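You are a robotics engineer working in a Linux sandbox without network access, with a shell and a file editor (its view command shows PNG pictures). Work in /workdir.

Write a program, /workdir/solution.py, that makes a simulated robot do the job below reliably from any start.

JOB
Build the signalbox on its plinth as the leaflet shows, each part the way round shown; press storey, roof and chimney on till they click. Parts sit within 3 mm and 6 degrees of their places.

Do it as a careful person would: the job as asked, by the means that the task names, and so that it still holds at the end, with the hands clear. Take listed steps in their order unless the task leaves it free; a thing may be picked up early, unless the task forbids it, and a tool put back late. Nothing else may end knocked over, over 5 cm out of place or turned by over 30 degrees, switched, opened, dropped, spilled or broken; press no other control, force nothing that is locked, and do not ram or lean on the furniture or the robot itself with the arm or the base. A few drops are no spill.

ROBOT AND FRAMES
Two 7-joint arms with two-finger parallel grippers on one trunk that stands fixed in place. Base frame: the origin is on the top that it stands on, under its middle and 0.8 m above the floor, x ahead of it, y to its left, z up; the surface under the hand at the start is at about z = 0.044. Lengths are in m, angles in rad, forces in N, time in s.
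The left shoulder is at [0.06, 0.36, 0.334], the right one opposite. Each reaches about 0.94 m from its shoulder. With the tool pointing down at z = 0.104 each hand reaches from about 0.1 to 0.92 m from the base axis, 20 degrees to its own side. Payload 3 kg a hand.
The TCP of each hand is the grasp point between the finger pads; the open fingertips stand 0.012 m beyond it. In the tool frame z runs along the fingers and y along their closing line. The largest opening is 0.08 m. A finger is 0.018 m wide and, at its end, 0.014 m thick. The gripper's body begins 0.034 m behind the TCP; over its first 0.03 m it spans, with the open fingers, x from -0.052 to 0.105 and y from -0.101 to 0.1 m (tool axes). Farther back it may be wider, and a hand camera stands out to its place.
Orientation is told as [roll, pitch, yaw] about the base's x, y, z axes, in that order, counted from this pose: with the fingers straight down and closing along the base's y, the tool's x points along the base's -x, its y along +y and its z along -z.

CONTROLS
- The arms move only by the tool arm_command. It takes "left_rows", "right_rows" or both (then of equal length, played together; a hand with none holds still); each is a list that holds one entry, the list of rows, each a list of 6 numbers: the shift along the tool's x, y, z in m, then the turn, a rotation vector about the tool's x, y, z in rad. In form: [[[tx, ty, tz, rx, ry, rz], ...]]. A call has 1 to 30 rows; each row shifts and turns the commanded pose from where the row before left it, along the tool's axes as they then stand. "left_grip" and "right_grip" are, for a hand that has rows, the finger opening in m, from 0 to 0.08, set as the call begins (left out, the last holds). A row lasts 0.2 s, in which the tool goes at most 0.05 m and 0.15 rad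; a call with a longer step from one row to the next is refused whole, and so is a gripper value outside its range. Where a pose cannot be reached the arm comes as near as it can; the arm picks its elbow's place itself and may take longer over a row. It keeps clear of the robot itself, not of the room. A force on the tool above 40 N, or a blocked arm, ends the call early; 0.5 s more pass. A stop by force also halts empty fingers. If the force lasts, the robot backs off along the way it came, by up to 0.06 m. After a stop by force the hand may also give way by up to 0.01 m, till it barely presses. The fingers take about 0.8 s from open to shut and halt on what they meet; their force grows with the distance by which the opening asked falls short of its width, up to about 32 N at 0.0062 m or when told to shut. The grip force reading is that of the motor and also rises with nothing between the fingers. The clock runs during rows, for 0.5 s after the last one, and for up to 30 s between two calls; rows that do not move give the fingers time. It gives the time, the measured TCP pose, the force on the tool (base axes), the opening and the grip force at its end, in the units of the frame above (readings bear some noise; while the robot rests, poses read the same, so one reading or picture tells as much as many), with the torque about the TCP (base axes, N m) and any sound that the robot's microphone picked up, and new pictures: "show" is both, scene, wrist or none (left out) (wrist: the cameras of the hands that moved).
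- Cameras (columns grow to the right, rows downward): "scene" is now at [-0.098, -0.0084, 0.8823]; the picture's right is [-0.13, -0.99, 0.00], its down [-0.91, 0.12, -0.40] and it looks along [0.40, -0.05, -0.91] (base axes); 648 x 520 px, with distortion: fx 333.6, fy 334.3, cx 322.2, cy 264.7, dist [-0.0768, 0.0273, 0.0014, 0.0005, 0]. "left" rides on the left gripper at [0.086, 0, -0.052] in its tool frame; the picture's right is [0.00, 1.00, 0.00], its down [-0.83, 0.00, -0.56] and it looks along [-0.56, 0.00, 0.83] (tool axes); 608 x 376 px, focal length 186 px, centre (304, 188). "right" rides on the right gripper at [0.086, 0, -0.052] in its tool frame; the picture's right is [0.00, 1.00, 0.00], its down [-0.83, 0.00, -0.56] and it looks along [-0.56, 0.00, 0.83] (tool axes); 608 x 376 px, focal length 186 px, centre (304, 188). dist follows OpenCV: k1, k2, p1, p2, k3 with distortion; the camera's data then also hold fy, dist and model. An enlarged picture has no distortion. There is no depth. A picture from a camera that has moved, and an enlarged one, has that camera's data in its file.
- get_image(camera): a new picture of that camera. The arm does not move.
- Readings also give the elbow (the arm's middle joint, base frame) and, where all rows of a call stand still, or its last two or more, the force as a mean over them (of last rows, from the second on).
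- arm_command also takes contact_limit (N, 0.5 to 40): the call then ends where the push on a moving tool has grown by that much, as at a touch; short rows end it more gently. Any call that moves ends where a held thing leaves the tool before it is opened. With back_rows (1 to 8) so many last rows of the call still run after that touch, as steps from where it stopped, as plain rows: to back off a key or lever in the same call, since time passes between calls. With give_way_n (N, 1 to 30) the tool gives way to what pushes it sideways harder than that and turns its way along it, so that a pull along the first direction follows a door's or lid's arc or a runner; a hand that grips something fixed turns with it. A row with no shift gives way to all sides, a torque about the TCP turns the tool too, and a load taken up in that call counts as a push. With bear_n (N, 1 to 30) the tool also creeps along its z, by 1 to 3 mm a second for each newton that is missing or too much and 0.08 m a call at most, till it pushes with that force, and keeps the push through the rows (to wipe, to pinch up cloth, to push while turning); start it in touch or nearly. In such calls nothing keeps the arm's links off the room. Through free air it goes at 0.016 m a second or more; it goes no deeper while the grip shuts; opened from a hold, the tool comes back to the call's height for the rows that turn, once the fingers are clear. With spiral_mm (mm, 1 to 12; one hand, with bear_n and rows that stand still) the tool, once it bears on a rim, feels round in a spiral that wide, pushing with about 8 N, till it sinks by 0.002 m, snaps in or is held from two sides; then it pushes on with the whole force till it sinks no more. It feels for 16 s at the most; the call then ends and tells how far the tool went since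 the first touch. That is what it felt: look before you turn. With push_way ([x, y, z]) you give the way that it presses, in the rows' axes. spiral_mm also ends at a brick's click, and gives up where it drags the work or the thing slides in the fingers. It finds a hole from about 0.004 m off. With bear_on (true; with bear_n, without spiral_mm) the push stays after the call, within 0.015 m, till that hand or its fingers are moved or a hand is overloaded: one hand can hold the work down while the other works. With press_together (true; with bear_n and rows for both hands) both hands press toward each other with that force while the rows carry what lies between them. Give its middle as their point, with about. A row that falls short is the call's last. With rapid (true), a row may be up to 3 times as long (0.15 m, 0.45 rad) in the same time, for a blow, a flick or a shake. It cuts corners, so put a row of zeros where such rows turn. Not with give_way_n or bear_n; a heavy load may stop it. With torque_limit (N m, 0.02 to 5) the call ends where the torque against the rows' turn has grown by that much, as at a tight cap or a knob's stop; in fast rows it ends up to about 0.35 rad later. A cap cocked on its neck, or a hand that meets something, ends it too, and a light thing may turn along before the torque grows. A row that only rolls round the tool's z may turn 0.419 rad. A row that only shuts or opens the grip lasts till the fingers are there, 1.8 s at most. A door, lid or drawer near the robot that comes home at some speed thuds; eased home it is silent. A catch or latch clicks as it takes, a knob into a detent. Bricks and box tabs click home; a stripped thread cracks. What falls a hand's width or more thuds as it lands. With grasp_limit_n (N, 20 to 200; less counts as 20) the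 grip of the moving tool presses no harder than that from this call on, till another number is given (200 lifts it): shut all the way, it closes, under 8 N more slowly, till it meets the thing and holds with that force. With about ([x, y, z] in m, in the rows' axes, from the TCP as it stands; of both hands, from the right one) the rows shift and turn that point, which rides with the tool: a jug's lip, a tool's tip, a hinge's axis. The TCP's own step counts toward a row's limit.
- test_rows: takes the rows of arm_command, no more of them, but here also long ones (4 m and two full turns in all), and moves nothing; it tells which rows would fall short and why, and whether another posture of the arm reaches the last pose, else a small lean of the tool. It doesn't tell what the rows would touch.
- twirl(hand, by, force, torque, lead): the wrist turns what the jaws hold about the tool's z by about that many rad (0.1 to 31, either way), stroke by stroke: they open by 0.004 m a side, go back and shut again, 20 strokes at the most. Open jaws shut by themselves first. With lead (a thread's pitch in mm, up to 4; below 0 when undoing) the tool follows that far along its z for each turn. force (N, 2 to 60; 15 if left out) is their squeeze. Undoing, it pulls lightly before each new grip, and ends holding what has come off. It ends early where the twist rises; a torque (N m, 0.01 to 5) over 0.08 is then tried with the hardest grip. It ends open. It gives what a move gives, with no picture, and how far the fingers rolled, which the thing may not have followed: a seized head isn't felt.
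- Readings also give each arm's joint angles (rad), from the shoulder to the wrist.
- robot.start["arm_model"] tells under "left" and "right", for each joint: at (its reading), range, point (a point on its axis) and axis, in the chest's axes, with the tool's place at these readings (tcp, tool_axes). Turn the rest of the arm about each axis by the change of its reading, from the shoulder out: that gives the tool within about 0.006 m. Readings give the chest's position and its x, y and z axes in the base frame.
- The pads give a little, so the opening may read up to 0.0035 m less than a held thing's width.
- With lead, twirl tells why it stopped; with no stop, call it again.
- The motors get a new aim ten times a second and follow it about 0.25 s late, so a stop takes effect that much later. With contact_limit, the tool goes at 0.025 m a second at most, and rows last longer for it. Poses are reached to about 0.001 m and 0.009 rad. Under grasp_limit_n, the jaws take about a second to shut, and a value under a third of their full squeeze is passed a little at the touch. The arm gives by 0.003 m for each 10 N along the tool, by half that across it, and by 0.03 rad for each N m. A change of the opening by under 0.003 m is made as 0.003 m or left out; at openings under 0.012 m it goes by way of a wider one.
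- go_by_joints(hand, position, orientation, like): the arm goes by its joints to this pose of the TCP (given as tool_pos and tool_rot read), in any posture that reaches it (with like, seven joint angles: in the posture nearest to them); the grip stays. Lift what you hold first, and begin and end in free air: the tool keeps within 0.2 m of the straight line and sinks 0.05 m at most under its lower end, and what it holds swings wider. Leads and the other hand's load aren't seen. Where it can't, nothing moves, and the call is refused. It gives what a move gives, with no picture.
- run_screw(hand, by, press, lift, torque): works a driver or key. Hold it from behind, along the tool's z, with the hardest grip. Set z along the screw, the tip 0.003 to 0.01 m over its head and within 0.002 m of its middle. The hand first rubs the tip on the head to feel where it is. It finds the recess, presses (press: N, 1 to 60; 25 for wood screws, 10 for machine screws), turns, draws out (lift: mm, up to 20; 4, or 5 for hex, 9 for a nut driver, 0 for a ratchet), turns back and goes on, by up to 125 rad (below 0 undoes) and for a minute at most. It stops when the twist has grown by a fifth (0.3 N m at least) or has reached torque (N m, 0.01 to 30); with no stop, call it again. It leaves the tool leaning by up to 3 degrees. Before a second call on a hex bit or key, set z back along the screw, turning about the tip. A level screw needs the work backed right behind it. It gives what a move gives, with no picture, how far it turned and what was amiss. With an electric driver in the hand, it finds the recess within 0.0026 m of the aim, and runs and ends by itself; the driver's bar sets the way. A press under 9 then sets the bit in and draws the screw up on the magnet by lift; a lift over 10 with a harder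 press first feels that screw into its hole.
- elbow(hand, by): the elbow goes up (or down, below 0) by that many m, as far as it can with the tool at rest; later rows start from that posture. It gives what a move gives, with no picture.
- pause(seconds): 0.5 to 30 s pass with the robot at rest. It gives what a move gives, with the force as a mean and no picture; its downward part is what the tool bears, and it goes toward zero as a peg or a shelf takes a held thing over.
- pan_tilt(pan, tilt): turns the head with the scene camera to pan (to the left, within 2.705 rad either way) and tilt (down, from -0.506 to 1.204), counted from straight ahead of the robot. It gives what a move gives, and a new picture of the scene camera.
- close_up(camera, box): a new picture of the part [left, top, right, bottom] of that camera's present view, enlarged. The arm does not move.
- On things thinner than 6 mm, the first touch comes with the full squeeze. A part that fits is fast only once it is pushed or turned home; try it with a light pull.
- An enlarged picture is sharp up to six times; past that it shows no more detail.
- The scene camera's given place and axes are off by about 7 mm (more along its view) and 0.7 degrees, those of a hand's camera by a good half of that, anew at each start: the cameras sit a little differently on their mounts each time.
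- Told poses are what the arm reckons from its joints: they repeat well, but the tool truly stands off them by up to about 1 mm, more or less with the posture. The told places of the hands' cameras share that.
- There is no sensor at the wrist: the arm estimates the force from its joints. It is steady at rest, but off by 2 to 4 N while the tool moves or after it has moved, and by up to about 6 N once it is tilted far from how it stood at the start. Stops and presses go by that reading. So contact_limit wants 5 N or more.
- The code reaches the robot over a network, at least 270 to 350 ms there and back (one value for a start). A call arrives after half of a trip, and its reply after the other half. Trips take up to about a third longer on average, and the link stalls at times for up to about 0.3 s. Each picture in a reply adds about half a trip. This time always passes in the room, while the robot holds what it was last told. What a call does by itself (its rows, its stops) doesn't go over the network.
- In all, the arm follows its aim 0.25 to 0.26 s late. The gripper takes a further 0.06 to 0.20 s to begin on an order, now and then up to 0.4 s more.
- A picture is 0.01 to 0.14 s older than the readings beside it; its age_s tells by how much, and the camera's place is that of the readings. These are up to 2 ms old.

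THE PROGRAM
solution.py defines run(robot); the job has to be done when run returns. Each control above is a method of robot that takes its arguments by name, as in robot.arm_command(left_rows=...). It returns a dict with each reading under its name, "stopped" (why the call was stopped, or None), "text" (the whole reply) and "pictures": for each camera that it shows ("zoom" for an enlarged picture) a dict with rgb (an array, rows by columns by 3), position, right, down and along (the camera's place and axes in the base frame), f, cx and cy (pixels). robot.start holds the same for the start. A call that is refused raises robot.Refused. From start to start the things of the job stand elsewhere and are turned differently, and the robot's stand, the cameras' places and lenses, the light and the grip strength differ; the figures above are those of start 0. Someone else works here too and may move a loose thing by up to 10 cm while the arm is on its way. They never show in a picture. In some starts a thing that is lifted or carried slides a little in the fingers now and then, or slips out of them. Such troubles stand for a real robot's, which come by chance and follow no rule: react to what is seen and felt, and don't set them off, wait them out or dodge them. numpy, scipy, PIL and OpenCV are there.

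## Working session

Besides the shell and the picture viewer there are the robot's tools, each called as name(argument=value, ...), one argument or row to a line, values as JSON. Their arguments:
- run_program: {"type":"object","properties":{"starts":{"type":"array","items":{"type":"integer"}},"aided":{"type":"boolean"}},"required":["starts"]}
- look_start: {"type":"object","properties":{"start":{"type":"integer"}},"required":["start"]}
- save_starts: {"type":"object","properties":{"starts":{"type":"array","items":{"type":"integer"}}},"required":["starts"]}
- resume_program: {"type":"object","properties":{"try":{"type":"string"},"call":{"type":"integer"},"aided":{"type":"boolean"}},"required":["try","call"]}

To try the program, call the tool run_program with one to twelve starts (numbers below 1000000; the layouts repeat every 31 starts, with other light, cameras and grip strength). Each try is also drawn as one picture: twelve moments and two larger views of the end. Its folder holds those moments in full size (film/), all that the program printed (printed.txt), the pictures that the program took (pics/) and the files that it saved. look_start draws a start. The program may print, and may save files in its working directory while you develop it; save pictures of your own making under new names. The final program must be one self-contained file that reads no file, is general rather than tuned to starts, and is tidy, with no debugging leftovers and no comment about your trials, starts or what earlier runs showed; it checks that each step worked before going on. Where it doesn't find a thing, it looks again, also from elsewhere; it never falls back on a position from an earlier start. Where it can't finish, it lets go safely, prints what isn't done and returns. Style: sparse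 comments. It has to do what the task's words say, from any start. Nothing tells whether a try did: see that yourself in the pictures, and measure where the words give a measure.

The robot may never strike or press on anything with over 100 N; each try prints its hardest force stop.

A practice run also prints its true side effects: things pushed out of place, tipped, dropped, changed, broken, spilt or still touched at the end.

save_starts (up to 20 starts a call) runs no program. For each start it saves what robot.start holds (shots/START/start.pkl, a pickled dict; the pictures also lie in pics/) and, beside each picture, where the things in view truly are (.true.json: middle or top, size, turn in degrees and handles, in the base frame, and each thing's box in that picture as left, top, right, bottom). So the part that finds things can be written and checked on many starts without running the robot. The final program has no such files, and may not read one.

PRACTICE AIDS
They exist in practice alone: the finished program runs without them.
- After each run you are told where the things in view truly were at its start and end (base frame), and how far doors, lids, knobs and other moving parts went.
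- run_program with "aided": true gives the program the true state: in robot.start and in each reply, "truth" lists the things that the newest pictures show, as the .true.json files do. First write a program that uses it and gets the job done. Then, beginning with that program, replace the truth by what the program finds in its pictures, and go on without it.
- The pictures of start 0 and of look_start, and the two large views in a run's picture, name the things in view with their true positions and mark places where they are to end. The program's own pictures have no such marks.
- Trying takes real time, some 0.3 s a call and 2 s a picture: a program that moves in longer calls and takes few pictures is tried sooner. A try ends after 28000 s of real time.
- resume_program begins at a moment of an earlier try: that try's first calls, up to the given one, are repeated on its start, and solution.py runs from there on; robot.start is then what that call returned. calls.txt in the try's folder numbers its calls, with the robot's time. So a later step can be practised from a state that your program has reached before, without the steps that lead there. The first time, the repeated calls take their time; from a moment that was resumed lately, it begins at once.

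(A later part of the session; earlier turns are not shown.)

```bash
cd /workdir && cat src/c_vision.py src/d_motion.py
```

```text
# ---------------------------------------------------------------- pictures

CAMERA = shift(0.0864, 0, -0.052) @ rot_y(-34.23 * DEG) @ rot_z(np.pi / 2)
FOCAL, FRAME = 186.2, np.array([608, 376])


def blur(image, sigma):
    return cv2.GaussianBlur(image, (0, 0), sigma)


def ramp(value, middle, span):
    return np.clip((value - middle) / span, -1, 1)


def box_depths(eye, rays, boxes):
    """How far along each ray the nearest box begins."""
    nearest = np.full(len(rays), np.inf, np.float32)
    for c, R, h in zip(*split(np.asarray(boxes))):
        start, rate = ((eye - c) @ R).astype(np.float32), (R.T @ rays.T).astype(np.float32) + np.float32(1e-9)
        middle, spread = -start[:, None] / rate, h[:, None].astype(np.float32) / np.abs(rate)
        enter, leave = (middle - spread).max(0), (middle + spread).min(0)
        nearest = np.where((enter < leave) & (enter > 0.012), np.minimum(nearest, enter), nearest)
    return nearest


class View:
    """A picture of a hand's camera. Its screen holds the depth of known things that may hide a part."""

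    def __init__(self, picture, arm, hands):
        self.arm, self.hands, self.rgb = arm, hands, picture['rgb']
        self.told = np.eye(4)
        self.told[:3, :3] = Rotation.from_matrix(np.c_[picture['right'], picture['down'], picture['along']]).as_matrix()
        self.told[:3, 3] = picture['position']
        self.f, self.middle = picture['f'], np.array([picture['cx'], picture['cy']]) - 0.5
        self.size = np.array(self.rgb.shape[1::-1])
        self.drift = np.eye(4)
        self.screen = np.full(self.size[::-1] // 4 + 1, np.inf, np.float32)
        self.levels = {}

    @property
    def camera(self):
        return self.drift @ self.told @ self.arm.mount_error

    def behind(self, boxes):
        view = copy.copy(self)
        v, u = np.indices(self.screen.shape).reshape(2, -1) * 4 + 1.5
        rays = np.c_[(np.c_[u, v] - self.middle) / self.f, np.ones(len(u))] @ self.camera[:3, :3].T
        depth = box_depths(self.camera[:3, 3], rays, np.vstack([self.hands, boxes]))
        view.screen = cv2.erode(np.minimum(depth, 9).reshape(self.screen.shape), np.ones((3, 3))) + 2 * MM
        return view

    def project(self, points):
        p = apply(inv(self.camera), points)
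        return p[..., :2] / np.maximum(p[..., 2:], 1e-3) * self.f + self.middle, p[..., 2]

    def shows(self, points):
        uv, depth = self.project(points)
        u, v = np.clip(uv, 0, self.size - 1).astype(int).T // 4
        return (uv > 3).all(1) & (uv < self.size - 4).all(1) & (depth > 0.02) & (depth < self.screen[v, u])

    def tone(self, level=0):
        """Colour values in which steps of brightness and of hue count alike."""
        if ('tone', level) not in self.levels:
            root = np.sqrt(self.shrunk(level) / 255 + 0.01)
            grey = root.mean(2, keepdims=True)
            self.levels['tone', level] = blur(grey + 2 * (root - grey), 0.8)
        return self.levels['tone', level]

    def shrunk(self, level):
        return cv2.resize(self.rgb.astype(np.float32), None, fx=0.5 ** level, fy=0.5 ** level, interpolation=cv2.INTER_AREA)

    def evidence(self, level):
        """Eight maps of edges by direction, then one map for each colour, all from -127 to 127."""
        if level not in self.levels:
            maps = self._edge_maps(level) + self._colour_maps(level)
            self.levels[level] = (127 * np.array(maps)).astype(np.int8)
        return self.levels[level]

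    def _gradients(self, level):
        gx, gy = (cv2.Sobel(self.tone(level), cv2.CV_32F, k, 1 - k) / 8 for k in (1, 0))
        return (gx * gx).mean(2), (gx * gy).mean(2), (gy * gy).mean(2)

    def _edge_maps(self, level):
        xx, xy, yy = self._gradients(level)
        across, strength = 0.5 * np.arctan2(2 * xy, xx - yy), np.sqrt(np.hypot(2 * xy, xx - yy))
        dx, dy = ((1e4 * strength * f(across)).astype(np.int16) for f in (np.cos, np.sin))
        weight = (cv2.Canny(dx, dy, 30, 30, L2gradient=True) > 0) * np.clip((strength - 0.003) / 0.012, 0, 1)
        maps = []
        for k in range(8):
            aligned = np.maximum(-np.cos(2 * across - k * np.pi / 4) - 0.55, 0) / 0.45
            near = np.minimum(3.8 * blur((weight * aligned).astype(np.float32), 1.5), 1)
            maps.append(near - blur(near, 6))
        return maps

    def _colour_maps(self, level):
        r, g, b = np.log(blur(self.shrunk(level), 0.7) / self.arm.white + 8).transpose(2, 0, 1)
        red, warm, light = r - g, g - b, (r + g + b) / 3
        off_wood = np.abs(red - 0.45 * warm)
        grain = blur(np.abs(light - blur(light, 2.5)), 2)
        dark = 0.5 * (blur(light, 12) + np.log(np.median(self.rgb) + 8)) - light
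        return [ramp(0.25 * warm - red, 0.13, 0.09), ramp(red - 0.45 * warm, 0.13, 0.12),
                np.minimum(ramp(dark, 0.4, 0.3), ramp(-off_wood, -0.22, 0.1)),
                np.minimum(ramp(-np.hypot(red, warm + 0.05), -0.17, 0.07), ramp(grain, 0.017, 0.012)),
                0.5 * np.minimum(ramp(-np.abs(warm - 0.24), -0.19, 0.06), ramp(-off_wood, -0.13, 0.07)),
                0.5 * np.minimum(ramp(warm, 0.22, 0.12), ramp(-off_wood, -0.18, 0.08)),
                cv2.resize(self.busy(), light.shape[::-1], interpolation=cv2.INTER_AREA)]

    def busy(self):
        """Where edges of more than one direction lie close together, from -1 to 1."""
        if 'busy' not in self.levels:
            xx, xy, yy = (blur(product, 4) for product in self._gradients(0))
            weaker = np.sqrt(np.maximum(xx + yy - np.hypot(2 * xy, xx - yy), 1e-9) / 2)
            self.levels['busy'] = ramp(weaker - np.percentile(weaker, 30), 0.005, 0.004)
        return self.levels['busy']


def white_of(views):
    """The colour of the commonest near-grey surface."""
    pixels = np.vstack([view.shrunk(2).reshape(-1, 3) for view in views])
    pixels = np.log(pixels[(pixels.min(1) > 50) & (pixels.max(1) < 245)])
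    tint = pixels - pixels.mean(1, keepdims=True)
    tint = tint[np.abs(tint).max(1) < 0.2]
    coolness = tint[:, 2] - tint[:, 0]
    return np.exp(np.median(tint[coolness > np.percentile(coolness, 60)], axis=0)).astype(np.float32)


# ---------------------------------------------------------------- matching shapes to pictures

def likeness(shape, poses, views, tolerance, count):
    """How well each pose of the shape agrees with the pictures' edges and colours, from about 0 to 1."""
    edges, spots = shape.points[:min(count, 400)], shape.spots[:count // 2]
    n = len(edges)
    samples = np.c_[np.vstack([edges, spots]), np.ones(n + len(spots))].T.astype(np.float32)
    runs = shape.runs[:n].T.astype(np.float32)
    total, seen = np.zeros((2, len(poses), 2))
    centres = poses[:, :3, :3] @ shape.centre + poses[:, :3, 3]
    for view in views:
        uv, depth = view.project(centres)
        slack = (shape.radius * view.f / np.maximum(depth, 0.05))[:, None]
        near = np.flatnonzero((depth > 0.03) & (uv > -slack / 2).all(1) & (uv < view.size + slack / 2).all(1))
        if not len(near):
            continue
        level = int(np.clip(np.round(np.log2(tolerance * view.f / np.median(depth[near]) / 2.2)), 0, 3))
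        maps, scale = view.evidence(level), 0.5 ** level
        for batch in np.array_split(near, 1 + len(near) * count // 60000):
            M = (inv(view.camera) @ poses[batch])[:, :3].astype(np.float32)
            outlook = ((-(M[:, None, :, 3] @ M[:, :, :3])[:, 0] - shape.centre) @ OUTLOOKS.T).argmax(1)
            x, y, z = (M.transpose(1, 0, 2).reshape(-1, 4) @ samples).reshape(3, len(batch), -1)
            dx, dy, dz = (M[:, :, :3].transpose(1, 0, 2).reshape(-1, 3) @ runs).reshape(3, len(batch), -1)
            x, y = x / z, y / z
            u, v = (np.clip(w * np.float32(view.f) + np.float32(m + 0.5), 0, s - 1)
                    for w, m, s in zip((x, y), view.middle, view.size))
            shown = np.hstack([shape.edge_shows[outlook, :n], shape.spot_shows[outlook, :len(spots)]])
            shown &= (u > 0) & (v > 0) & (u < view.size[0] - 1) & (v < view.size[1] - 1)
            shown &= z < view.screen[v.astype(np.int32) >> 2, u.astype(np.int32) >> 2]
            kind = np.empty(u.shape, np.int32)
            kind[:, :n] = (np.arctan2(dy - y[:, :n] * dz, dx - x[:, :n] * dz) * np.float32(8 / np.pi) + 8.5).astype(np.int32) & 7
            kind[:, n:] = 8 + shape.spot_colours[:len(spots)]
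            value = maps[kind, (v * scale).astype(np.int32), (u * scale).astype(np.int32)] * shown
            total[batch] += np.c_[value[:, :n].sum(1), value[:, n:].sum(1)]
            seen[batch] += np.c_[shown[:, :n].sum(1), shown[:, n:].sum(1)]
    return total / 127 / (seen + (0.4 * n, 0.4 * len(spots) + 0.1)) @ (1.0, 0.4)


def jostle(shape, poses, spread, copies, random):
    """Copies of the poses, shifted and turned about the shape's middle at random; the first stays as it is."""
    steps = random.normal(size=(len(poses), copies, 6)) * spread * random.uniform(0.3, 1.3, (len(poses), copies, 1))
    steps *= random.random(steps.shape) < 0.6
    steps[:, 0] = 0
    out = np.repeat(poses[:, None], copies, axis=1)
    centres = out[..., :3, :3] @ shape.centre + out[..., :3, 3]
    out[..., :3, :3] = Rotation.from_rotvec(steps[..., 3:].reshape(-1, 3)).as_matrix().reshape(-1, copies, 3, 3) @ out[..., :3, :3]
    out[..., :3, 3] = centres + steps[..., :3] - out[..., :3, :3] @ shape.centre
    return out


def distinct(shape, poses, scores, count, apart):
    """Which poses are the best, leaving out any that lies close to a better one."""
    order = np.argsort(-scores)[:60 * count]
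    marks = poses[order, :3] @ np.c_[shape.centre + 0.6 * shape.radius * np.eye(3), np.ones(3)].T
    kept = []
    while len(order) and len(kept) < count:
        kept.append(order[0])
        far = np.linalg.norm(marks - marks[0], axis=1).max(1) > apart
        order, marks = order[far], marks[far]
    return kept


def climb(shape, poses, views, tolerances, random, count=120, copies=40, unlikely=lambda poses: 0):
    """Improve each pose by random steps at ever finer tolerance; the best come first."""
    for tolerance in tolerances:
        spread = tolerance * np.repeat([0.8, 1.5 / shape.radius], 3)
        trials = jostle(shape, poses, spread, copies, random)
        flat = trials.reshape(-1, 4, 4)
        scores = (likeness(shape, flat, views, tolerance, count) - unlikely(flat)).reshape(len(poses), copies)
        poses, scores = trials[np.arange(len(poses)), scores.argmax(1)], scores.max(1)
    order = np.argsort(-scores)
    return poses[order], scores[order]


def edge_offsets(view, points, runs, span):
    """Edges of the picture across each model edge: their offsets in pixels, their weights, and the way across."""
    uv = view.project(points)[0]
    along = unit(view.project(points + 1e-4 * runs)[0] - uv)
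    across = np.c_[-along[:, 1], along[:, 0]]
    steps = np.arange(-span - 2, span + 3.0)
    grid = (uv[:, None, None] + steps[:, None, None] * across[:, None, None]
            + np.linspace(-3, 3, 5)[:, None] * along[:, None, None]).reshape(len(uv), -1, 2).astype(np.float32)
    profile = cv2.remap(view.tone(), grid[..., 0], grid[..., 1], cv2.INTER_LINEAR, borderMode=cv2.BORDER_REPLICATE)
    profile = profile.reshape(len(uv), len(steps), 5, 3).mean(2)
    slope = np.linalg.norm(profile[:, 2:] - profile[:, :-2], axis=2)
    a, b, c = slope[:, :-2], slope[:, 1:-1], slope[:, 2:]
    offsets = steps[2:-2] + np.clip(0.5 * (a - c) / np.minimum(a - 2 * b + c, -1e-9), -0.5, 0.5)
    weights = ((b >= a) & (b > c)) * np.clip((b - 0.012) / 0.04, 0, 1) * b / (slope.max(1, keepdims=True) + 1e-6)
    return offsets, weights, across


def within(millimetres, degrees):
    """The firmness (inverse covariance) of a pose that is known that well."""
    return np.diag(np.r_[np.ones(3) * millimetres * MM, np.ones(3) * degrees * DEG] ** -2.0)


Fit = collections.namedtuple('Fit', 'pose firmness share seen')


def fit(shape, T, views, spans=(1.5, 1.0, 0.6, 0.5), prior=None):
    """Pull the shape's edges onto the pictures' edges. The prior is a pose and its firmness."""
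    home, hold = prior or (T, within(30, 30))
    firmness, share, seen = hold, 0.0, 0
    for span in spans:
        rows = []
        for view in views:
            eye = view.camera[:3, 3]
            points = apply(T, shape.points)
            shown = view.shows(points) & shape.edges_seen(apply(inv(T), eye))
            if shown.sum() < 4:
                continue
            points = points[shown]
            local = apply(inv(view.camera), points)
            pixels = max(2.0, span * MM * view.f / np.median(local[:, 2]))
            offsets, weights, across = edge_offsets(view, points, shape.runs[shown] @ T[:3, :3].T, int(1.5 * pixels))
            pull = np.c_[across, -(across * local[:, :2]).sum(1) / local[:, 2]] * view.f / local[:, 2:] @ view.camera[:3, :3].T
            rows.append((np.c_[pull, np.cross(points - T[:3, 3], pull)], offsets, weights, pixels / 2.5))
        if not rows:
            break
        step, strayed = np.zeros(6), offset(home, T)
        for width in (1.5, 1.2, 1, 1):
            firmness, push, matched = hold.copy(), -hold @ strayed, []
            for J, offsets, weights, sigma in rows:
                belief = weights * np.exp(-0.5 * ((offsets - (J @ step)[:, None]) / (width * sigma)) ** 2)
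                matched.append(belief.sum(1) / (belief.sum(1) + 0.25))
                aim = (belief * offsets).sum(1) / (belief.sum(1) + 1e-9)
                weighted = J.T * matched[-1] / (2 * sigma) ** 2
                firmness, push = firmness + weighted @ J, push + weighted @ aim
            step = np.linalg.solve(firmness, push)
        T, matched = nudge(T, step), np.concatenate(matched)
        share, seen = (matched > 0.45).mean(), len(matched)
    return Fit(T, firmness, share, seen)


def resting(shape, turn):
    """The shape turned so, with its middle over the origin and its lowest point on it."""
    middle = apply(turn, shape.centre)
    return shift(-middle[0], -middle[1], -apply(turn, shape.corners)[:, 2].min()) @ turn


def sweep(part, rests, places, views, scene, random, count=6):
    """The likeliest poses of a part that rests at one of the places in the scene, with their scores."""
    def unlikely(poses):
        clear = separation(carried(poses, part.body), scene, 0.015)
        return 15 * np.maximum(np.abs(clear) - 0.003, 0) if len(scene) else 0

    shape = part.shape
    middles = places[:, :3, 3] + (0, 0, 0.015)
    total, seen = np.zeros((2, len(places)))
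    for view in views:
        uv, depth = view.project(middles)
        shown = view.shows(middles)
        if shown.any():
            sigma = 0.2 * shape.radius * view.f / np.median(depth[shown])
            u, v = (uv[shown] / 2).astype(int).T
            hue, busy = (blur(np.maximum(view.evidence(1)[8 + k], 0) / np.float32(127), sigma)[v, u] for k in (part.colour, BUSY))
            total[shown] += np.sqrt((hue + 0.02) * busy)
            seen[shown] += 1
    places = places[np.argsort(-total / (seen + 0.5))[:1000]]
    stances = np.array([rot_z(yaw) @ resting(shape, rest) for rest in rests
                        for yaw in np.arange(0, 2 * np.pi / (part.turns if rest[2, 2] > 0.9 else 1), 0.009 / shape.radius)])
    poses = (places[:, None] @ stances).reshape(-1, 4, 4)
    coarse = min(0.005, 0.12 * shape.radius)
    poses = poses[np.argsort(-likeness(shape, poses, views, coarse, 40))[:4000]]
    scores = likeness(shape, poses, views, coarse, 160) - unlikely(poses)
    for kept, tolerances, samples in ((50, [coarse] * 6, 100), (2 * count, [coarse] * 4 + [coarse / 2] * 6, 200)):
        poses = poses[distinct(shape, poses, scores, kept, 0.3 * shape.radius)]
        poses, scores = climb(shape, poses, views, tolerances, random, samples, 30, unlikely)
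    best = distinct(shape, poses, scores, count, 0.3 * shape.radius)
    return poses[best], scores[best]


class Sighting:
    """A part's pose as each of several pictures shows it alone."""

    def __init__(self, part, T, views, tolerances, random):
        self.pose, self.home, self.hold, self.rows = T, T, within(100, 100), []
        wobble = inv(within(0.4, 0.08))
        if part.turns > 4:
            wobble[3:, 3:] += np.outer(T[:3, 2], T[:3, 2])
        shares, scores = [], []
        for view in views:
            found = fit(part.shape, climb(part.shape, np.array([T] * 3), [view], tolerances, random, 200, 30)[0][0], [view])
            seen = min(part.copies(found.pose), key=lambda copy: gap(copy, T)[1])
            self.rows.append((view, inv(view.camera) @ seen, inv(inv(found.firmness) + wobble) * found.share ** 2))
            shares.append(found.share)
            scores.append(likeness(part.shape, seen[None], [view], 0.8 * MM, 400)[0])
        self.shares, self.scores = np.array(shares), np.array(scores)
        self.trust = np.ones(len(views))

    def merit(self):
        return (self.scores + 0.5 * self.shares).mean()


def reconcile(sightings, arms):
    """Find how the cameras sit on their mounts, and the sighted poses, so that all pictures agree."""
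    slots = np.eye(6 * (len(arms) + len(sightings))).reshape(len(arms) + len(sightings), 6, -1)
    for leeway in (3000, 300, 60, 20, 20, 20):
        rows = [(J, -offset(np.eye(4), arm.mount_error), within(5, 0.5)) for arm, J in zip(arms, slots)]
        for sighting, J in zip(sightings, slots[len(arms):]):
            rows.append((J, offset(sighting.pose, sighting.home), sighting.hold))
            for k, (view, local, W) in enumerate(sighting.rows):
                R, error = view.camera[:3, :3], offset(sighting.pose, view.camera @ local)
                mount = np.block([[R, R @ np.cross(local[:3, 3], np.eye(3))], [np.zeros((3, 3)), R]])
                sighting.trust[k] = 1 / (1 + error @ W @ error / leeway)
                rows.append((J - mount @ slots[arms.index(view.arm)], error, sighting.trust[k] * W))
        steps = np.linalg.solve(sum(J.T @ W @ J for J, _, W in rows), sum(J.T @ W @ e for J, e, W in rows)).reshape(-1, 6)
        for arm, step in zip(arms, steps):
            arm.mount_error = arm.mount_error @ pose(step[:3], step[3:])
        for sighting, step in zip(sightings, steps[len(arms):]):
            sighting.pose = nudge(sighting.pose, step)


# ---------------------------------------------------------------- motion

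PARKED = np.array([0, -1.05, 0, 2.05, 0, 2.1, 0])


class Trouble(Exception):
    pass


class NoWay(Trouble):
    pass


class Arm:
    def __init__(self, rig, name):
        self.rig, self.name = rig, name
        start = rig.robot.start
        self.kin = Kinematics(start['arm_model'][name], np.array(start['chest position']))
        self.read(start)
        self.aim = self.tool.copy()
        self.opening = self.width
        self.holds, self.hold = None, None
        self.mount_error, self.white = np.eye(4), np.ones(3, np.float32)
        self.other = None

    def read(self, reply):
        if self.name + '_tool_pos' in reply:
            turn = Rotation.from_euler('xyz', reply[self.name + '_tool_rot']).as_rotvec()
            self.tool = pose(reply[self.name + '_tool_pos'], turn) @ DOWN
            self.q = np.array(reply[self.name + '_joint angles'])
            self.width = reply[self.name + '_width']
            self.force = np.array(reply[self.name + '_contact_force'])

    def link_margin(self, q, scene, alone=False):
        """Room that the links have beyond a safety distance, for each posture."""
        kin, rival = self.kin, self.other.kin
        balls, size = kin.balls(q), kin.ball_size
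        links = slice(4, kin.arm_balls)
        free = point_distance(balls[:, links], scene).min(2) - size[links] - 0.008
        theirs = np.linalg.norm(balls[:, 2:, None] - rival.balls(PARKED if alone else self.other.q), axis=3) - rival.ball_size
        own = np.linalg.norm(balls[:, 11:, None] - balls[:, None, :4], axis=3) - size[:4]
        shy = size + np.where(np.arange(len(size)) < kin.arm_balls, 0.058, 0.025)
        return np.min([free.min(1), (theirs.min(2) - shy[2:]).min(1), (own.min(2) - size[11:]).min(1) - 0.018], axis=0)

    def surroundings(self, scene):
        return np.vstack([scene, ROBOT_BOXES, carried(self.other.tool, self.other.load())])

    def load(self):
        return NOTHING if self.holds is None else carried(self.hold, self.holds.body)

    def outline(self):
        return np.vstack([hand_boxes(self.width), self.load()])

    def bulk(self):
        """Boxes for the hand and the links as they stand."""
        balls, size = self.kin.balls(self.q)[0, :self.kin.arm_balls], self.kin.ball_size[:self.kin.arm_balls]
        links = np.c_[balls, np.tile(np.eye(3).ravel(), (len(balls), 1)), np.outer(size, [0.8] * 3)]
        return np.vstack([carried(self.tool, hand_boxes(self.width)), links])

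    def margin(self, q, scene):
        q, scene = np.atleast_2d(q), self.surroundings(scene)
        return np.minimum(separation(carried(self.kin.forward(q), self.outline()), scene), self.link_margin(q, scene))

    def ease(self, q, scene, alone):
        """How good each posture is, up to 1; below 0 it won't do."""
        value = np.minimum(self.link_margin(q, self.surroundings(scene), alone) / 0.03, (self.kin.slack(q) - 0.08) / 0.25)
        return np.minimum(value, 1) / (1 + 0.1 * q[:, 2] ** 2 + 0.03 * q[:, 4] ** 2 + 0.01 * np.abs(q - self.q).sum(1))

    def reach(self, goals, scene, alone=False):
        """The best posture for each tool pose, and its ease."""
        best, ease = np.zeros((len(goals), 7)), np.full(len(goals), -1.0)
        which, q = self.kin.postures(np.asarray(goals)) if len(goals) else ([], [])
        if len(q):
            value = self.ease(q, scene, alone)
            order = np.argsort(value)
            best[which[order]], ease[which[order]] = q[order], value[order]
        return best, ease

    def reach_around(self, goal, ends, scene):
        """Postures at the ends, from which straight moves pass through the goal; None if there are none."""
        q = self.kin.postures(goal[None], 90)[1]
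        if not len(q):
            return None
        value, found = self.ease(q, scene, True), []
        for end in ends:
            there, arrives = self.kin.follow(np.repeat(end[None], len(q), axis=0), q, 8)
            value = np.minimum(value, np.where(arrives, self.ease(there, scene, True) + 0.05, -1))
            found.append(there)
        return [there[value.argmax()] for there in found] if value.max() > 0 else None

    def route(self, goal, scene):
        """Joint waypoints to goal: straight if that is free, else from two random trees."""
        ends = np.array([self.q, goal])
        tight = self.margin(ends, scene) - 0.002

        def free(a, b):
            steps = np.linspace(a, b, 2 + int(np.abs(b - a).max() / 0.025))
            need = np.minimum((tight + 0.025 * np.linalg.norm(steps[:, None] - ends, axis=2)).min(1), 0.015)
            return all((self.margin(steps[k::4], scene) > need[k::4]).all() for k in range(min(4, len(steps))))

        if free(self.q, goal):
            return [self.q, goal]
        trees = [[[self.q]], [[goal]]]
        low = np.maximum(ends.min(0) - 0.7, self.kin.low + 0.1)
        high = np.minimum(ends.max(0) + 0.7, self.kin.high - 0.1)
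        for k in range(900):
            mine, theirs = trees[k % 2], trees[1 - k % 2]
            aim = self.rig.random.uniform(low, high)
            if k < 6 or k % 10 > 7:
                way = 0.06 * (1 + k // 2) * UP if k < 6 else self.rig.random.normal((0, 0, 0.06), 0.06)
                aim = self.kin.follow(shift(*way) @ self.kin.forward(mine[0][0]), mine[0])[0][0]
            branch = min(mine, key=lambda path: np.linalg.norm(path[-1] - aim))
            new = branch[-1] + (aim - branch[-1]) * min(1, 0.6 / (np.linalg.norm(aim - branch[-1]) + 1e-9))
            if not free(branch[-1], new):
                continue
            mine.append(branch + [new])
            meet = min(theirs, key=lambda path: np.linalg.norm(path[-1] - new))
            if free(new, meet[-1]):
                path = (mine[-1] + meet[::-1])[::-1 if k % 2 else 1]
                short = [0]
                while short[-1] < len(path) - 1:
                    i = short[-1]
                    short.append(next(j for j in range(len(path) - 1, i, -1) if j == i + 1 or free(path[i], path[j])))
                return [path[i] for i in short]
        raise NoWay('no free way for the %s arm' % self.name)

    def travel(self, goal, scene):
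        path = self.route(goal, scene)
        for a, b in zip(path, path[1:]):
            self._swing(a, b)

    def _swing(self, a, b, depth=0):
        tools = self.kin.forward(np.linspace(a, b, 11))
        track = tools[:, :3, 3]
        bulge = np.linalg.norm(track - np.linspace(track[0], track[-1], 11), axis=1).max()
        sag = min(track[0, 2], track[-1, 2]) - track[:, 2].min()
        if bulge < 0.12 and sag < 0.03:
            angles = Rotation.from_matrix((tools[-1] @ DOWN)[:3, :3]).as_euler('xyz')
            try:
                reply = self.rig.call('go_by_joints', hand=self.name, position=track[-1].tolist(),
                                      orientation=angles.tolist(), like=b.tolist())
            except self.rig.robot.Refused:
                if depth >= 3:
                    raise NoWay('the %s arm refused its way' % self.name)
            else:
                self.aim = self.tool.copy() if reply['stopped'] else tools[-1]
                if reply['stopped']:
                    raise Trouble(reply['stopped'])
                return
        self._swing(a, (a + b) / 2, depth + 1)
        self._swing((a + b) / 2, b, depth + 1)

    def rows(self, goals, step):
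        rows, at = [], self.aim
        for goal in goals:
            distance, angle = gap(at, goal)
            n = max(1, int(np.ceil(max(distance / step, angle / min(0.12, 8 * step)) - 1e-6)))
            track = [blend(at, goal, k / n) for k in range(n + 1)]
            rows += [np.r_[D[:3, 3], turn_of(D)].tolist() for D in (inv(a) @ b for a, b in zip(track, track[1:]))]
            at = goal
        return rows

    def move(self, *goals, step=0.02, grip=None, **options):
        """Move in straight lines through the tool poses; tells why it stopped, if it did."""
        rows = self.rows(goals, step)
        if grip is not None:
            self.opening = options[self.name + '_grip'] = float(np.clip(grip, 0, 0.08))
        for k in range(0, len(rows), 30):
            reply = self.rig.call('arm_command', **{self.name + '_rows': [rows[k:k + 30]]}, **options)
            if reply['stopped']:
                self.aim = self.tool.copy()
                return reply['stopped']
        distance, angle = gap(goals[-1], self.tool)
        self.aim = goals[-1].copy() if distance < 0.006 and angle < 0.06 else self.tool.copy()
        return None

    def grip(self, opening, **options):
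        return self.move(self.aim, grip=opening, **options)


class Rig:
    def __init__(self, robot):
        self.robot = robot
        self.random = np.random.default_rng(0)
        self.left, self.right = Arm(self, 'left'), Arm(self, 'right')
        self.left.other, self.right.other = self.right, self.left
        self.arms = [self.left, self.right]

    def call(self, control, **arguments):
        reply = getattr(self.robot, control)(**arguments)
        for arm in self.arms:
            arm.read(reply)
        return reply
```

```bash
cd /workdir && cat src/e_parts.py src/f_bench.py
```

```text
# ---------------------------------------------------------------- the kit (mm; x toward the stairs, y to the back)

def plinth_pieces():
    post = [block((49, 58), (23, 32), (0, 60), CREAM), block((46, 49), (28.4, 32), (0, 59.4), CREAM),
            block((46, 49.6), (20, 23.6), (0, 59.4), CREAM), block((54.4, 58), (20, 23), (0, 59.4), CREAM)]
    return ([block((-73, 97), (-48, 48), (-10, 0), CREAM)] + mirrored(post)
            + rim((59.6, 87.7), (-41, 31.2), (0, 4.5), 2.75, CREAM))


def panel(xs, zs, layer, colour):
    return block(xs, (-2 - 0.02 * layer, 2 + 0.02 * layer), zs, colour)


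def wall_pieces(half):
    return [block((-half, half), (-2, 2), (0, 59.9), BRICK), block((-half, half), (-2, 2), (59.9, 60), CREAM)]


def window_pieces():
    window = [panel((12.4, 31.6), (18.5, 43.5), 1, CREAM), panel((10.7, 33.3), (43.5, 47), 1, CREAM)]
    window += [panel(xs, zs, 2, BLACK) for xs in ((14.2, 21.2), (22.8, 29.8)) for zs in ((20, 31), (32.7, 43.3))]
    return wall_pieces(48.5) + mirrored(window, sy=(1,))


def door_pieces():
    return wall_pieces(22.5) + [panel((-10.8, 10.8), (1, 49.7), 1, CREAM), panel((-12.3, 12.3), (49.7, 53), 1, CREAM),
                                panel((-9.3, 9.3), (1, 49.7), 2, GREEN)]


def floor_pieces():
    angles = np.arange(17) * np.pi / 8
    ring = [(np.array([(-36 + r * np.cos(a), 11 + r * np.sin(a), z) for r in (7.3, 9.7) for a in pair for z in (9, 14)]), STEEL)
            for pair in zip(angles, angles[1:])]
    return ([block((-58, 58), (-32, 32), (5.1, 9), GREEN), block((-54.1, 54.1), (-26, 26), (8, 9.02), WOOD),
             block((-45.6, 45.6), (-23, 23), (0, 5.1), PLAIN)] + ring
            + mirrored([block((45.7, 52.6), (18.65, 25.5), (9, 13), GREEN)]) + rim((-25, 37), (-18, 0), (9, 17.9), 2.5, BLACK))


def heater_pieces():
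    return ([rod(0, 0, 6.4, (0, 22), BLACK), rod(0, 0, (6.4, 5), (22, 24.5), BLACK), rod(0, 0, 2, (24.5, 43.5), BLACK)]
            + [rod(0, 0, 6.55, (z - 0.5, z + 0.5), BUSY) for z in (6.5, 14.5, 21.5)])


def lever_pieces():
    pieces = [block((-28, 28), (-6, 6), (0, 18), BLACK)]
    for x in (-22.5, -13.5, -4.5, 4.5, 13.5, 22.5):
        pieces += [block((x - 1.7, x + 1.7), (-5.1, 5.1), (17, 18.3), BUSY), rod(x, 0, 1.1, (32.3, 38.3), STEEL),
                   block((x - 1, x + 1), (-1.3, 1.3), (18.3, 32.3), BUSY)]
    return pieces


def storey_pieces():
    def band(zs, colour):
        return rim((-56, 56), (-29, 29), zs, 3, colour)

    pieces = band((0, 21), CREAM) + band((21, 24), GREEN) + band((51, 56), GREEN)
    pieces += mirrored([block((51, 56), (26, 29), (24, 51), CREAM), block((53, 56), (24, 26), (24, 51), CREAM)])
    pieces += mirrored([block((x - 1, x + 1), (26, 29), (24, 51), CREAM) for x in (-36, -18, 0, 18, 36)], sx=(1,))
    pieces += mirrored([block((53, 56), (-1, 1), (24, 51), CREAM)], sy=(1,))
    return pieces + [block((55.5, 56.2), (2, 23), (0, 37.5), GREEN)]


def roof_pieces():
    def gable(half, lift, colour):
        profile = ((-35.6, 5), (35.6, 5), (35.6, 5.4 + lift), (-35.6, 5.4 + lift), (0, 22.4 + lift))
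        return np.array([(x, y, z) for x in (-half, half) for y, z in profile]), colour

    return [gable(62.9, 1, SLATE), gable(63, 0, PLAIN), block((-52, 52), (-25, 25), (0, 5), PLAIN)] + rim((-39, -21), (-9, 9), (18, 34), 4.3, STEEL)


def chimney_pieces():
    tip = np.array([(x * r, y * r, z) for x in (1, -1) for y in (1, -1) for r, z in ((2.9, 0), (4, 1.3), (4, 9))])
    return ([(tip, BRICK), block((-7, 7), (-7, 7), (9, 26.8), BRICK), block((-8, 8), (-8, 8), (26.8, 29.4), CREAM),
             rod(0, 0, (3.9, 3.1), (29.4, 38.7), BRICK), rod(0, 0, 3.7, (38.7, 39.7), BRICK)])


def stairs_pieces():
    pieces = [block((-11, 11), (-33, 33), (0, 6.5), GREEN)]
    for k in range(8):
        y, z = -27.7 + 5.19 * k, 13.6 + 7.2 * k
        back = 33 if k == 7 else y + 5.19
        pieces += [block((-11, 11), (y, back), (6.5, z - 0.8), GREEN), block((-11, 11), (y - 0.6, back), (z - 0.8, z), WOOD)]
    return pieces


STAIRS_SLIDE = 0.028
UPRIGHT = [np.eye(4)]
TOPPLED = [rot_x(np.pi / 2), rot_x(-np.pi / 2), rot_y(np.pi / 2), rot_y(-np.pi / 2), rot_x(np.pi)]


class Part:
    """A part of the kit. Each face pair is: closing axis, its span, the spans of the other two axes, and a merit."""

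    def __init__(self, name, pieces, colour, turns, body, faces=(), seat=(0, 0, 0), yaw=0, depth=0, base='plinth', top=(0, 0, 0),
                 topples=()):
        self.name, self.colour, self.turns, self.faces, self.base = name, colour, turns, faces, base
        self.shape = Shape(pieces, 1.5 if np.ptp(np.vstack([v for v, _ in pieces]), axis=0).max() < 70 else 2.5)
        self.body = np.array([solid(*spans) for spans in body])
        self.seat, self.depth = shift(*np.multiply(seat, MM)) @ rot_z(yaw * DEG), depth * MM
        self.top, self.topples = np.multiply(top, MM), list(topples)
        self.set_down, self.stands = self.seat, name != 'chimney' and 'wall' not in name
        self.pose, self.fitted, self.stages = None, False, []

    def boxes(self):
        return carried(self.pose, self.body)

    def copies(self, T):
        """The poses in which the part looks the same as at T."""
        return T @ np.array([rot_z(k * 2 * np.pi / self.turns) for k in range(self.turns)])

    def middle(self):
        return apply(self.pose, self.shape.centre)

    def outline(self, T=None):
        return apply(self.pose if T is None else T, self.shape.corners)


def plinth_part():
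    posts = [((46 * x, 58 * x), (20 * y, 32 * y), (0, 60)) for x in (1, -1) for y in (1, -1)]
    return Part('plinth', plinth_pieces(), CREAM, 1, posts + [((-73, 97), (-48, 48), (-10, 0)), ((59.6, 87.7), (-41, 31.2), (0, 4.5))])


def wall_part(name, pieces, half, seat, yaw):
    spans = ((-half, half), (-2, 2), (0, 60))
    return Part(name, pieces, BRICK, 2, [spans], [(1, spans, 1), (0, spans, 0.6), (2, spans, 0.3)], seat, yaw, 60, top=(0, 0, 60))


def kit_parts():
    slab, slot = ((-58, 58), (-32, 32), (5, 9)), ((-25, 37), (-18, 0), (9, 18))
    drum, frame = ((-6.4, 6.4), (-6.4, 6.4), (0, 22)), ((-28, 28), (-6, 6), (0, 18))
    storey, socket = ((-56, 56), (-29, 29), (0, 56)), ((-39, -21), (-9, 9), (20, 34))
    eaves, stack = ((-63, 63), (-35.6, 35.6), (5, 7)), ((-7.5, 7.5), (-7.5, 7.5), (9, 29.4))
    flue, landing = ((-3.5, 3.5), (-3.5, 3.5), (0, 39.7)), ((-11, 11), (8.6, 33), (0, 64))
    risers = [((-11, 11), (-28.3 + 5.19 * k, 33), (6.4 + 7.2 * k, 13.6 + 7.2 * k)) for k in (0, 4, 6)]
    steps = [((-11, 11), (y, 33), (0, z)) for y, z in ((-33, 6.5), (-28.3, 20.8), (-17.9, 35.2), (-7.5, 49.6), (2.8, 64))]
    slopes = [((-63, 63), (-y, y), (5, z)) for y, z in ((27, 14.7), (18, 19.1), (9, 23.4))]
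    parts = [
        wall_part('long blind wall', wall_pieces(48.5), 48.5, (0, 26, 0), 0),
        wall_part('short blind wall', wall_pieces(22.5), 22.5, (52, 0, 0), 90),
        wall_part('window wall', window_pieces(), 48.5, (0, -26, 0), 0),
        wall_part('door wall', door_pieces(), 22.5, (-52, 0, 0), 90),
        Part('floor', floor_pieces(), GREEN, 1, [slab, slot, ((-45.6, 45.6), (-23, 23), (0, 5)), ((-46, -26), (1, 21), (9, 14))],
             [(1, slot, 1), (1, slab, 1), (0, slot, 0.8)], (0, 0, 55), depth=5, top=(6, -9, 18)),
        Part('heater', heater_pieces(), BLACK, 16, [drum, ((-2, 2), (-2, 2), (22, 43.5))], [(1, ((-1, 1),) + drum[1:], 1)],
             (-36, 11, 64), depth=5, base='floor', top=(0, 0, 43.5)),
        Part('lever frame', lever_pieces(), BLACK, 2, [frame, ((-24, 24), (-1.3, 1.3), (18, 38.3))], [(1, frame, 1), (0, frame, 0.5)],
             (6, -9, 64), depth=9, base='floor', top=(0, 0, 38.3), topples=TOPPLED[:1]),
        Part('storey', storey_pieces(), GREEN, 1, [storey], [(1, storey, 1)], (0, 0, 64), depth=4, base='floor', top=(0, 0, 56)),
        Part('roof', roof_pieces(), SLATE, 1, [eaves, socket, ((-63, 63), (-35.6, 35.6), (5, 10.4)), ((-52, 52), (-25, 25), (0, 5))] + slopes,
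             [(1, socket, 1), (1, eaves, 0.7), (0, socket, 0.7)], (0, 0, 115), depth=5, base='storey', top=(0, 0, 23.4)),
        Part('chimney', chimney_pieces(), BRICK, 4, [stack, flue], [(1, stack, 1), (2, flue, 0.7)],
             (-30, 0, 140), depth=9, base='roof', top=(0, 0, 39.7), topples=TOPPLED[:1]),
        Part('stairs', stairs_pieces(), GREEN, 1, steps, [(0, ((-11, 11), (-33, 33), (0, 64)), 1), (2, landing, 0.8)] + [(1, riser, 0.7) for riser in risers], (73.65, -4.9, 0), depth=4.5, top=(0, 20, 64), topples=TOPPLED[2:4]),
    ]
    parts[-1].set_down = parts[-1].seat @ shift(y=0.033 - STAIRS_SLIDE) @ rot_x(-np.arctan(0.0045 / (0.0664 - STAIRS_SLIDE))) @ shift(y=-0.033)
    return parts


# ---------------------------------------------------------------- the bench, and looking at it

UNEXPLORED = np.array([solid((-100, 1200), (-900, 900), (-100, 120)), solid((360, 1200), (-900, 900), (0, 290)),
                       solid((550, 700), (-900, 900), (0, 1200), rot_z(53.3 * DEG))])
GROUND = np.array([solid((-900, 900), (-700, 900), (-100, -24)), solid((-251, 549), (-222, 98), (-100, -10))])
FURNISHING = np.array([
    solid((122, 550), (0, 30), (0, 306), shift(0, -0.090, -0.005) @ rot_x(-30 * DEG)),
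    solid((122, 550), (-60, 110), (-10, 40)), solid((122, 550), (-25, 110), (40, 100)), solid((122, 550), (10, 110), (100, 255)),
    solid((60, 900), (110, 600), (-24, 150)), solid((380, 650), (130, 330), (-24, 300)),
    solid((-400, 100), (110, 250), (-24, 20)), solid((-900, 900), (280, 400), (-24, 1200), rot_z(53.3 * DEG)),
    solid((-79, 103), (-54, 54), (-10, -4)), solid((440, 460), (-182, -162), (-10, 0))])
PATCHES = {'left': [(0.42, 0.25), (0.23, 0.25), (0.24, -0.02)], 'right': [(0.24, -0.1), (0.22, -0.33)]}
PLAINEST_LAST = ['window wall', 'door wall', 'long blind wall', 'short blind wall', 'roof', 'storey', 'floor',
                 'stairs', 'chimney', 'heater', 'lever frame']


def lattice(xs, ys, step):
    x, y = np.meshgrid(np.arange(*xs, step), np.arange(*ys, step))
    return np.c_[x.ravel(), y.ravel(), np.zeros(x.size)]


def disc(middle, radius, step):
    points = lattice((-radius, radius), (-radius, radius), step)
    return points[np.linalg.norm(points, axis=1) < radius] + (middle[0], middle[1], 0)


def standing_at(points):
    poses = np.tile(np.eye(4), (len(points), 1, 1))
    poses[:, :3, 3] = points
    return poses


WORKSPACE = lattice((0.08, 0.53), (-0.52, 0.46), 0.007)


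def in_sight(eyes, points, boxes):
    """For each eye, the share of the points that no box hides."""
    c, R, h = split(boxes)
    start = np.einsum('ebi,bij->ebj', eyes[:, None] - c, R)[:, None].astype(np.float32)
    rate = np.einsum('pbi,bij->pbj', points[:, None] - c, R).astype(np.float32) - start + np.float32(1e-9)
    middle, spread = -start / rate, h.astype(np.float32) / np.abs(rate)
    enter, leave = (middle - spread).max(-1), (middle + spread).min(-1)
    return 1 - ((enter < leave) & (leave > 0) & (enter < 0.99)).any(2).mean(1)


class Bench(Rig):
    def __init__(self, robot):
        super().__init__(robot)
        self.plinth, self.parts = plinth_part(), kit_parts()
        self.named = {part.name: part for part in self.parts + [self.plinth]}
        self.racks, self.sightings, self.plinth_views = NOTHING, [], []

    def ground(self):
        return carried(self.plinth.pose, GROUND)

    def things(self, *left_out):
        """Boxes for all that stands on the ground."""
        if self.plinth.pose is None:
            return NOTHING
        known = [part.boxes() for part in self.named.values() if part.pose is not None and part not in left_out]
        return np.vstack([carried(self.plinth.pose, FURNISHING), self.racks] + known)

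    def scene(self, *left_out):
        return UNEXPLORED if self.plinth.pose is None else np.vstack([self.ground(), self.things(*left_out)])

    def go(self, arm, q):
        arm.travel(q, self.scene(arm.holds))

    def park(self, arm):
        if np.abs(arm.q - PARKED).max() > 0.3:
            self.go(arm, PARKED)

    def snap(self, arm, points, margin=0.01):
        """An enlarged picture of the points from where the arm stands."""
        local = apply(inv(arm.tool @ CAMERA @ arm.mount_error), points)
        depth = np.maximum(local[:, 2:], 0.03)
        uv, border = local[:, :2] / depth * FOCAL + FRAME / 2, margin / depth * FOCAL
        low, high = np.clip((uv - border).min(0), 0, FRAME), np.clip((uv + border).max(0), 0, FRAME)
        half = FRAME / 2 * np.clip(((high - low) / FRAME).max(), 1 / 6, 1)
        middle = np.clip((low + high) / 2, half, FRAME - half)
        box = np.round(np.r_[middle - half, middle + half]).astype(int).tolist()
        picture = self.call('close_up', camera=arm.name, box=box)['pictures']['zoom']
        return View(picture, arm, np.vstack([arm.bulk(), arm.other.bulk(), ROBOT_BOXES]))

    def viewpoints(self, arm, points, distances, slants, blockers):
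        """Postures that give the arm's camera a sight of the points, with the camera's axes and a merit for each."""
        aims = [rot_z(azimuth) @ rot_y(np.pi - slant * DEG) @ shift(z=-distance)
                for distance in np.atleast_1d(distances) for slant in slants for azimuth in np.arange(12) * np.pi / 6]
        aims = shift(*(points.min(0) + points.max(0)) / 2) @ np.array(aims)
        blockers = np.vstack([blockers, arm.other.bulk(), ROBOT_BOXES])
        share = in_sight(aims[:, :3, 3], points[::1 + len(points) // 40], blockers)
        share /= max(share.max(), 0.01)
        good = share >= 0.6
        holds = np.array([rot_z(roll * DEG) @ rot_x(-0.25) @ inv(CAMERA) for roll in (90, 30, 150, -90)])
        goals, share = (aims[good, None] @ holds).reshape(-1, 4, 4), np.repeat(share[good], len(holds))
        scene = self.scene(arm.holds)
        free = separation(carried(goals, arm.outline()), arm.surroundings(scene)) > 0.025
        q, merit = arm.reach(goals[free], scene)
        merit = np.minimum(merit, 0.7) * share[free] ** 2
        return q[merit > 0.05], (goals[free] @ CAMERA @ rot_x(0.25))[merit > 0.05], merit[merit > 0.05]

    def move_to_see(self, arm, points, distances, slants, blockers, unlike):
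        """Bring the camera to a sight of the points that differs from those of the given views, if there is one."""
        q, cameras, merit = self.viewpoints(arm, points, distances, slants, blockers)
        apart = np.ones(len(q))
        for view in unlike:
            aside = np.linalg.norm(np.cross(cameras[:, :3, 2], unit(points.mean(0) - view.camera[:3, 3])), axis=1)
            apart = np.minimum(apart, aside + 0.15 * np.linalg.norm(cameras[:, :3, 0] - view.camera[:3, 0], axis=1))
        for k in np.argsort(-merit * (0.05 + apart) / (1 + 0.05 * np.abs(q - arm.q).sum(1)))[:4]:
            with contextlib.suppress(NoWay):
                self.go(arm, q[k])
                return True
        return False

    def look(self, arm, points, distances, slants, count, blockers, unlike=(), margin=0.01):
        views = []
        while len(views) < count and self.move_to_see(arm, points, distances, slants, blockers, list(unlike) + views):
            views.append(self.snap(arm, points, margin))
        return views

    def look_at(self, points, *how, **more):
        """The same, with the nearer arm if it can."""
        for arm in self.arms if points[:, 1].mean() > -0.04 else self.arms[::-1]:
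            if arm.holds is None:
                self.park(arm.other)
                views = self.look(arm, points, *how, **more)
                if views:
                    return views
        return []

    def places(self, points, scene):
        """Poses at the points on which a loose part can rest: level, or sloping over the board's edge."""
        table, board = self.ground()
        low, high = table[2] + table[14], board[2] + board[14]
        points = np.c_[points[:, :2], np.full(len(points), high)]
        edge = board[None] + np.r_[np.zeros(14), 1]
        out = point_distance(points, edge)[:, 0]
        level = standing_at(points - np.outer(out > 0, UP) * (high - low))
        near = np.abs(out - 0.01) < 0.035
        fall = np.hstack([point_distance(points[near] + MM * axis, edge) - out[near, None] for axis in np.eye(3)[:2]])
        sloping = standing_at(points[near] - np.outer(np.clip(0.25 * out[near], -0.004, 0.012), UP))
        sloping[:, :3, :3] = Rotation.from_rotvec(0.25 * np.cross(UP, unit(np.c_[fall, 0 * out[near]]))).as_matrix()
        places = np.vstack([level, sloping])
        return places[point_distance(places[:, :3, 3] + (0, 0, 0.016), np.vstack([scene, ROBOT_BOXES])).min(1) > 0]

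    def find_plinth(self):
        self.park(self.right)
        area, views = lattice((0.25, 0.56), (-0.1, 0.26), 0.007) + (0, 0, 0.014), []
        for _ in range(3):
            views += self.look(self.left, area, 0.45, (15, 30), 3, NOTHING, views)
            self.left.white = white_of(views)
            for guess in sweep(self.plinth, UPRIGHT, standing_at(area), views, NOTHING, self.random, 3)[0]:
                if self.calibrate(self.look(self.left, self.plinth.outline(guess), 0.36, (20, 35, 50), 4, NOTHING), guess):
                    return
        raise Trouble('the plinth is not to be seen')

    def calibrate(self, views, T):
        """Learn from pictures of the plinth where it stands and how the cameras sit."""
        for tolerances in ([0.008] * 5 + [0.004] * 5 + [0.002] * 5, [0.003] * 3 + [0.0015] * 4):
            seen = Sighting(self.plinth, T, views, tolerances, self.random)
            seen.home, seen.hold = shift(*T[:2, 3], 0.024) @ rot_z(heading(T)), within((1e3, 1e3, 0.3), (0.03, 0.03, 100))
            reconcile([seen], self.arms)
            T = seen.pose
        self.note('calibrate', T, seen.shares, seen.trust)
        if len(views) < 3 or np.median(seen.shares * (seen.trust > 0.2)) < 0.65:
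            return False
        self.plinth.pose, self.plinth_views, self.sightings = shift(*T[:3, 3]) @ rot_z(heading(T)), views, [seen]
        return True

    def scan(self, arm, middle, radius=0.19):
        points = self.places(disc(middle, radius, 0.03), self.scene(*self.parts))[:, :3, 3] + (0, 0, 0.02)
        return self.look(arm, points, 0.42, (5, 20, 32), 2, self.things(*self.parts)) if len(points) else []

    def scan_all(self):
        views = []
        for arm in self.arms:
            self.park(arm.other)
            views += [view for middle in PATCHES[arm.name] for view in self.scan(arm, middle)]
        return views

    def guesses(self, part, rests, points, views, count=6):
        scene, things = self.scene(part), self.things(part)
        return sweep(part, rests, self.places(points, scene), [view.behind(things) for view in views], scene, self.random, count)

    def survey(self):
        self.find_plinth()
        views = self.scan_all()
        self.right.white = white_of([view for view in views if view.arm is self.right] or views)
        closer = self.look(self.right, self.plinth.outline(), 0.27, (20, 35, 50), 4, self.things(self.plinth))
        self.calibrate(self.plinth_views + [view.behind(self.things(self.plinth)) for view in closer], self.plinth.pose)
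        for part in map(self.named.get, PLAINEST_LAST):
            poses, scores = self.guesses(part, UPRIGHT + part.topples, WORKSPACE, views)
            part.pose = poses[0]
            self.note('survey', part, scores[:3])
        walls = [part for part in self.parts if 'wall' in part.name]
        self.racks = np.array([solid(np.multiply((-1, 1), wall.body[0, 12] / MM), (side * 2.5, side * 8), (0, 15), wall.pose)
                               for wall in walls for side in (1, -1)])

    def examine(self, part, guess):
        """Look closely where the part may lie, and tell whether it is there."""
        part.pose, things, views = guess, self.things(part), []
        for count in (2, 1):
            views += self.look_at(part.outline(guess), 0.25, (20, 35, 50), count, things, views, margin=0.025)
            if not views:
                break
            shown = [view.behind(things) for view in views]
            half_turned = guess @ shift(*part.shape.centre) @ rot_z(np.pi) @ shift(*-part.shape.centre)
            found = self.guesses(part, UPRIGHT + TOPPLED, disc(part.middle(), 0.022, 0.005), views, 4)[0]
            poses, scores = climb(part.shape, np.vstack([[guess, half_turned], found]), shown, [0.003] * 3 + [0.0015] * 3, self.random, 300)
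            seen = max((Sighting(part, T, shown, [0.002] * 3 + [0.001] * 3, self.random)
                        for T in poses[distinct(part.shape, poses, scores, 4, 0.002)]), key=Sighting.merit)
            self.note('examine', part.name, seen.merit(), seen.shares, seen.scores)
            if seen.merit() > 0.6 and len(views) > 1:
                self.sightings.append(seen)
                reconcile(self.sightings, self.arms)
                part.pose = seen.pose
                self.note('found', part, seen.trust)
                return True
            if seen.merit() < 0.5:
                break
        part.pose = None
        return False

    def locate(self, part):
        last = None if part.pose is None else part.middle()
        if last is not None and self.examine(part, part.pose):
            return
        for attempt in range(3):
            if attempt == 0 and last is not None:
                points = disc(last, 0.16, 0.007)
                views = self.look_at(self.places(points, self.scene(*self.parts))[:, :3, 3], 0.38, (5, 20, 32), 3, self.things(*self.parts))
            else:
                points, views = WORKSPACE, self.scan_all()
            poses, scores = self.guesses(part, UPRIGHT + TOPPLED, points, views)
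            middles = poses[:, :3, :3] @ part.shape.centre + poses[:, :3, 3]
            fresh = [k for k in range(len(poses)) if (np.linalg.norm(middles[:k] - middles[k], axis=1) > 0.02).all()]
            self.note('search', part.name, middles[fresh], scores[fresh])
            if any(self.examine(part, poses[k]) for k in fresh[:1 + attempt]):
                return
        raise Trouble('the %s is not to be found' % part.name)

    def check_door(self, storey):
        """The storey's ends differ only in the door: look at one, and turn the pose round if need be."""
        patch = np.array([(57, y, z) for y in (7, 12, 18) for z in (5, 10, 16)]) * MM
        both, votes = np.vstack([patch, patch * (1, -1, 1)]), 0
        ends = {1: storey.pose, -1: storey.pose @ rot_z(np.pi)}
        for side in sorted(ends, key=lambda side: -apply(ends[side], patch[0])[2]) * 2:
            points = apply(ends[side], both)
            for view in self.look_at(points + 0.01 * ends[side][:3, 0], 0.25, (35, 50), 1, self.things(), margin=0.03):
                eye = view.camera[:3, 3]
                if in_sight(eye[None], points, self.things())[0] > 0.7 and unit(eye - points[0]) @ ends[side][:3, 0] > 0.2:
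                    u, v = np.clip(view.project(points)[0], 0, view.size - 1).astype(int).T
                    door, boards = np.median(view.evidence(0)[8 + GREEN][v, u].reshape(2, -1), axis=1) / 127
                    votes += side * np.clip(3 * (door - boards - 0.5), -1, 1)
                    self.note('door', side, door, boards)
            if abs(votes) > 0.8:
                break
        storey.pose = ends[1 if votes >= 0 else -1]

    def note(self, *words):
        pass
```

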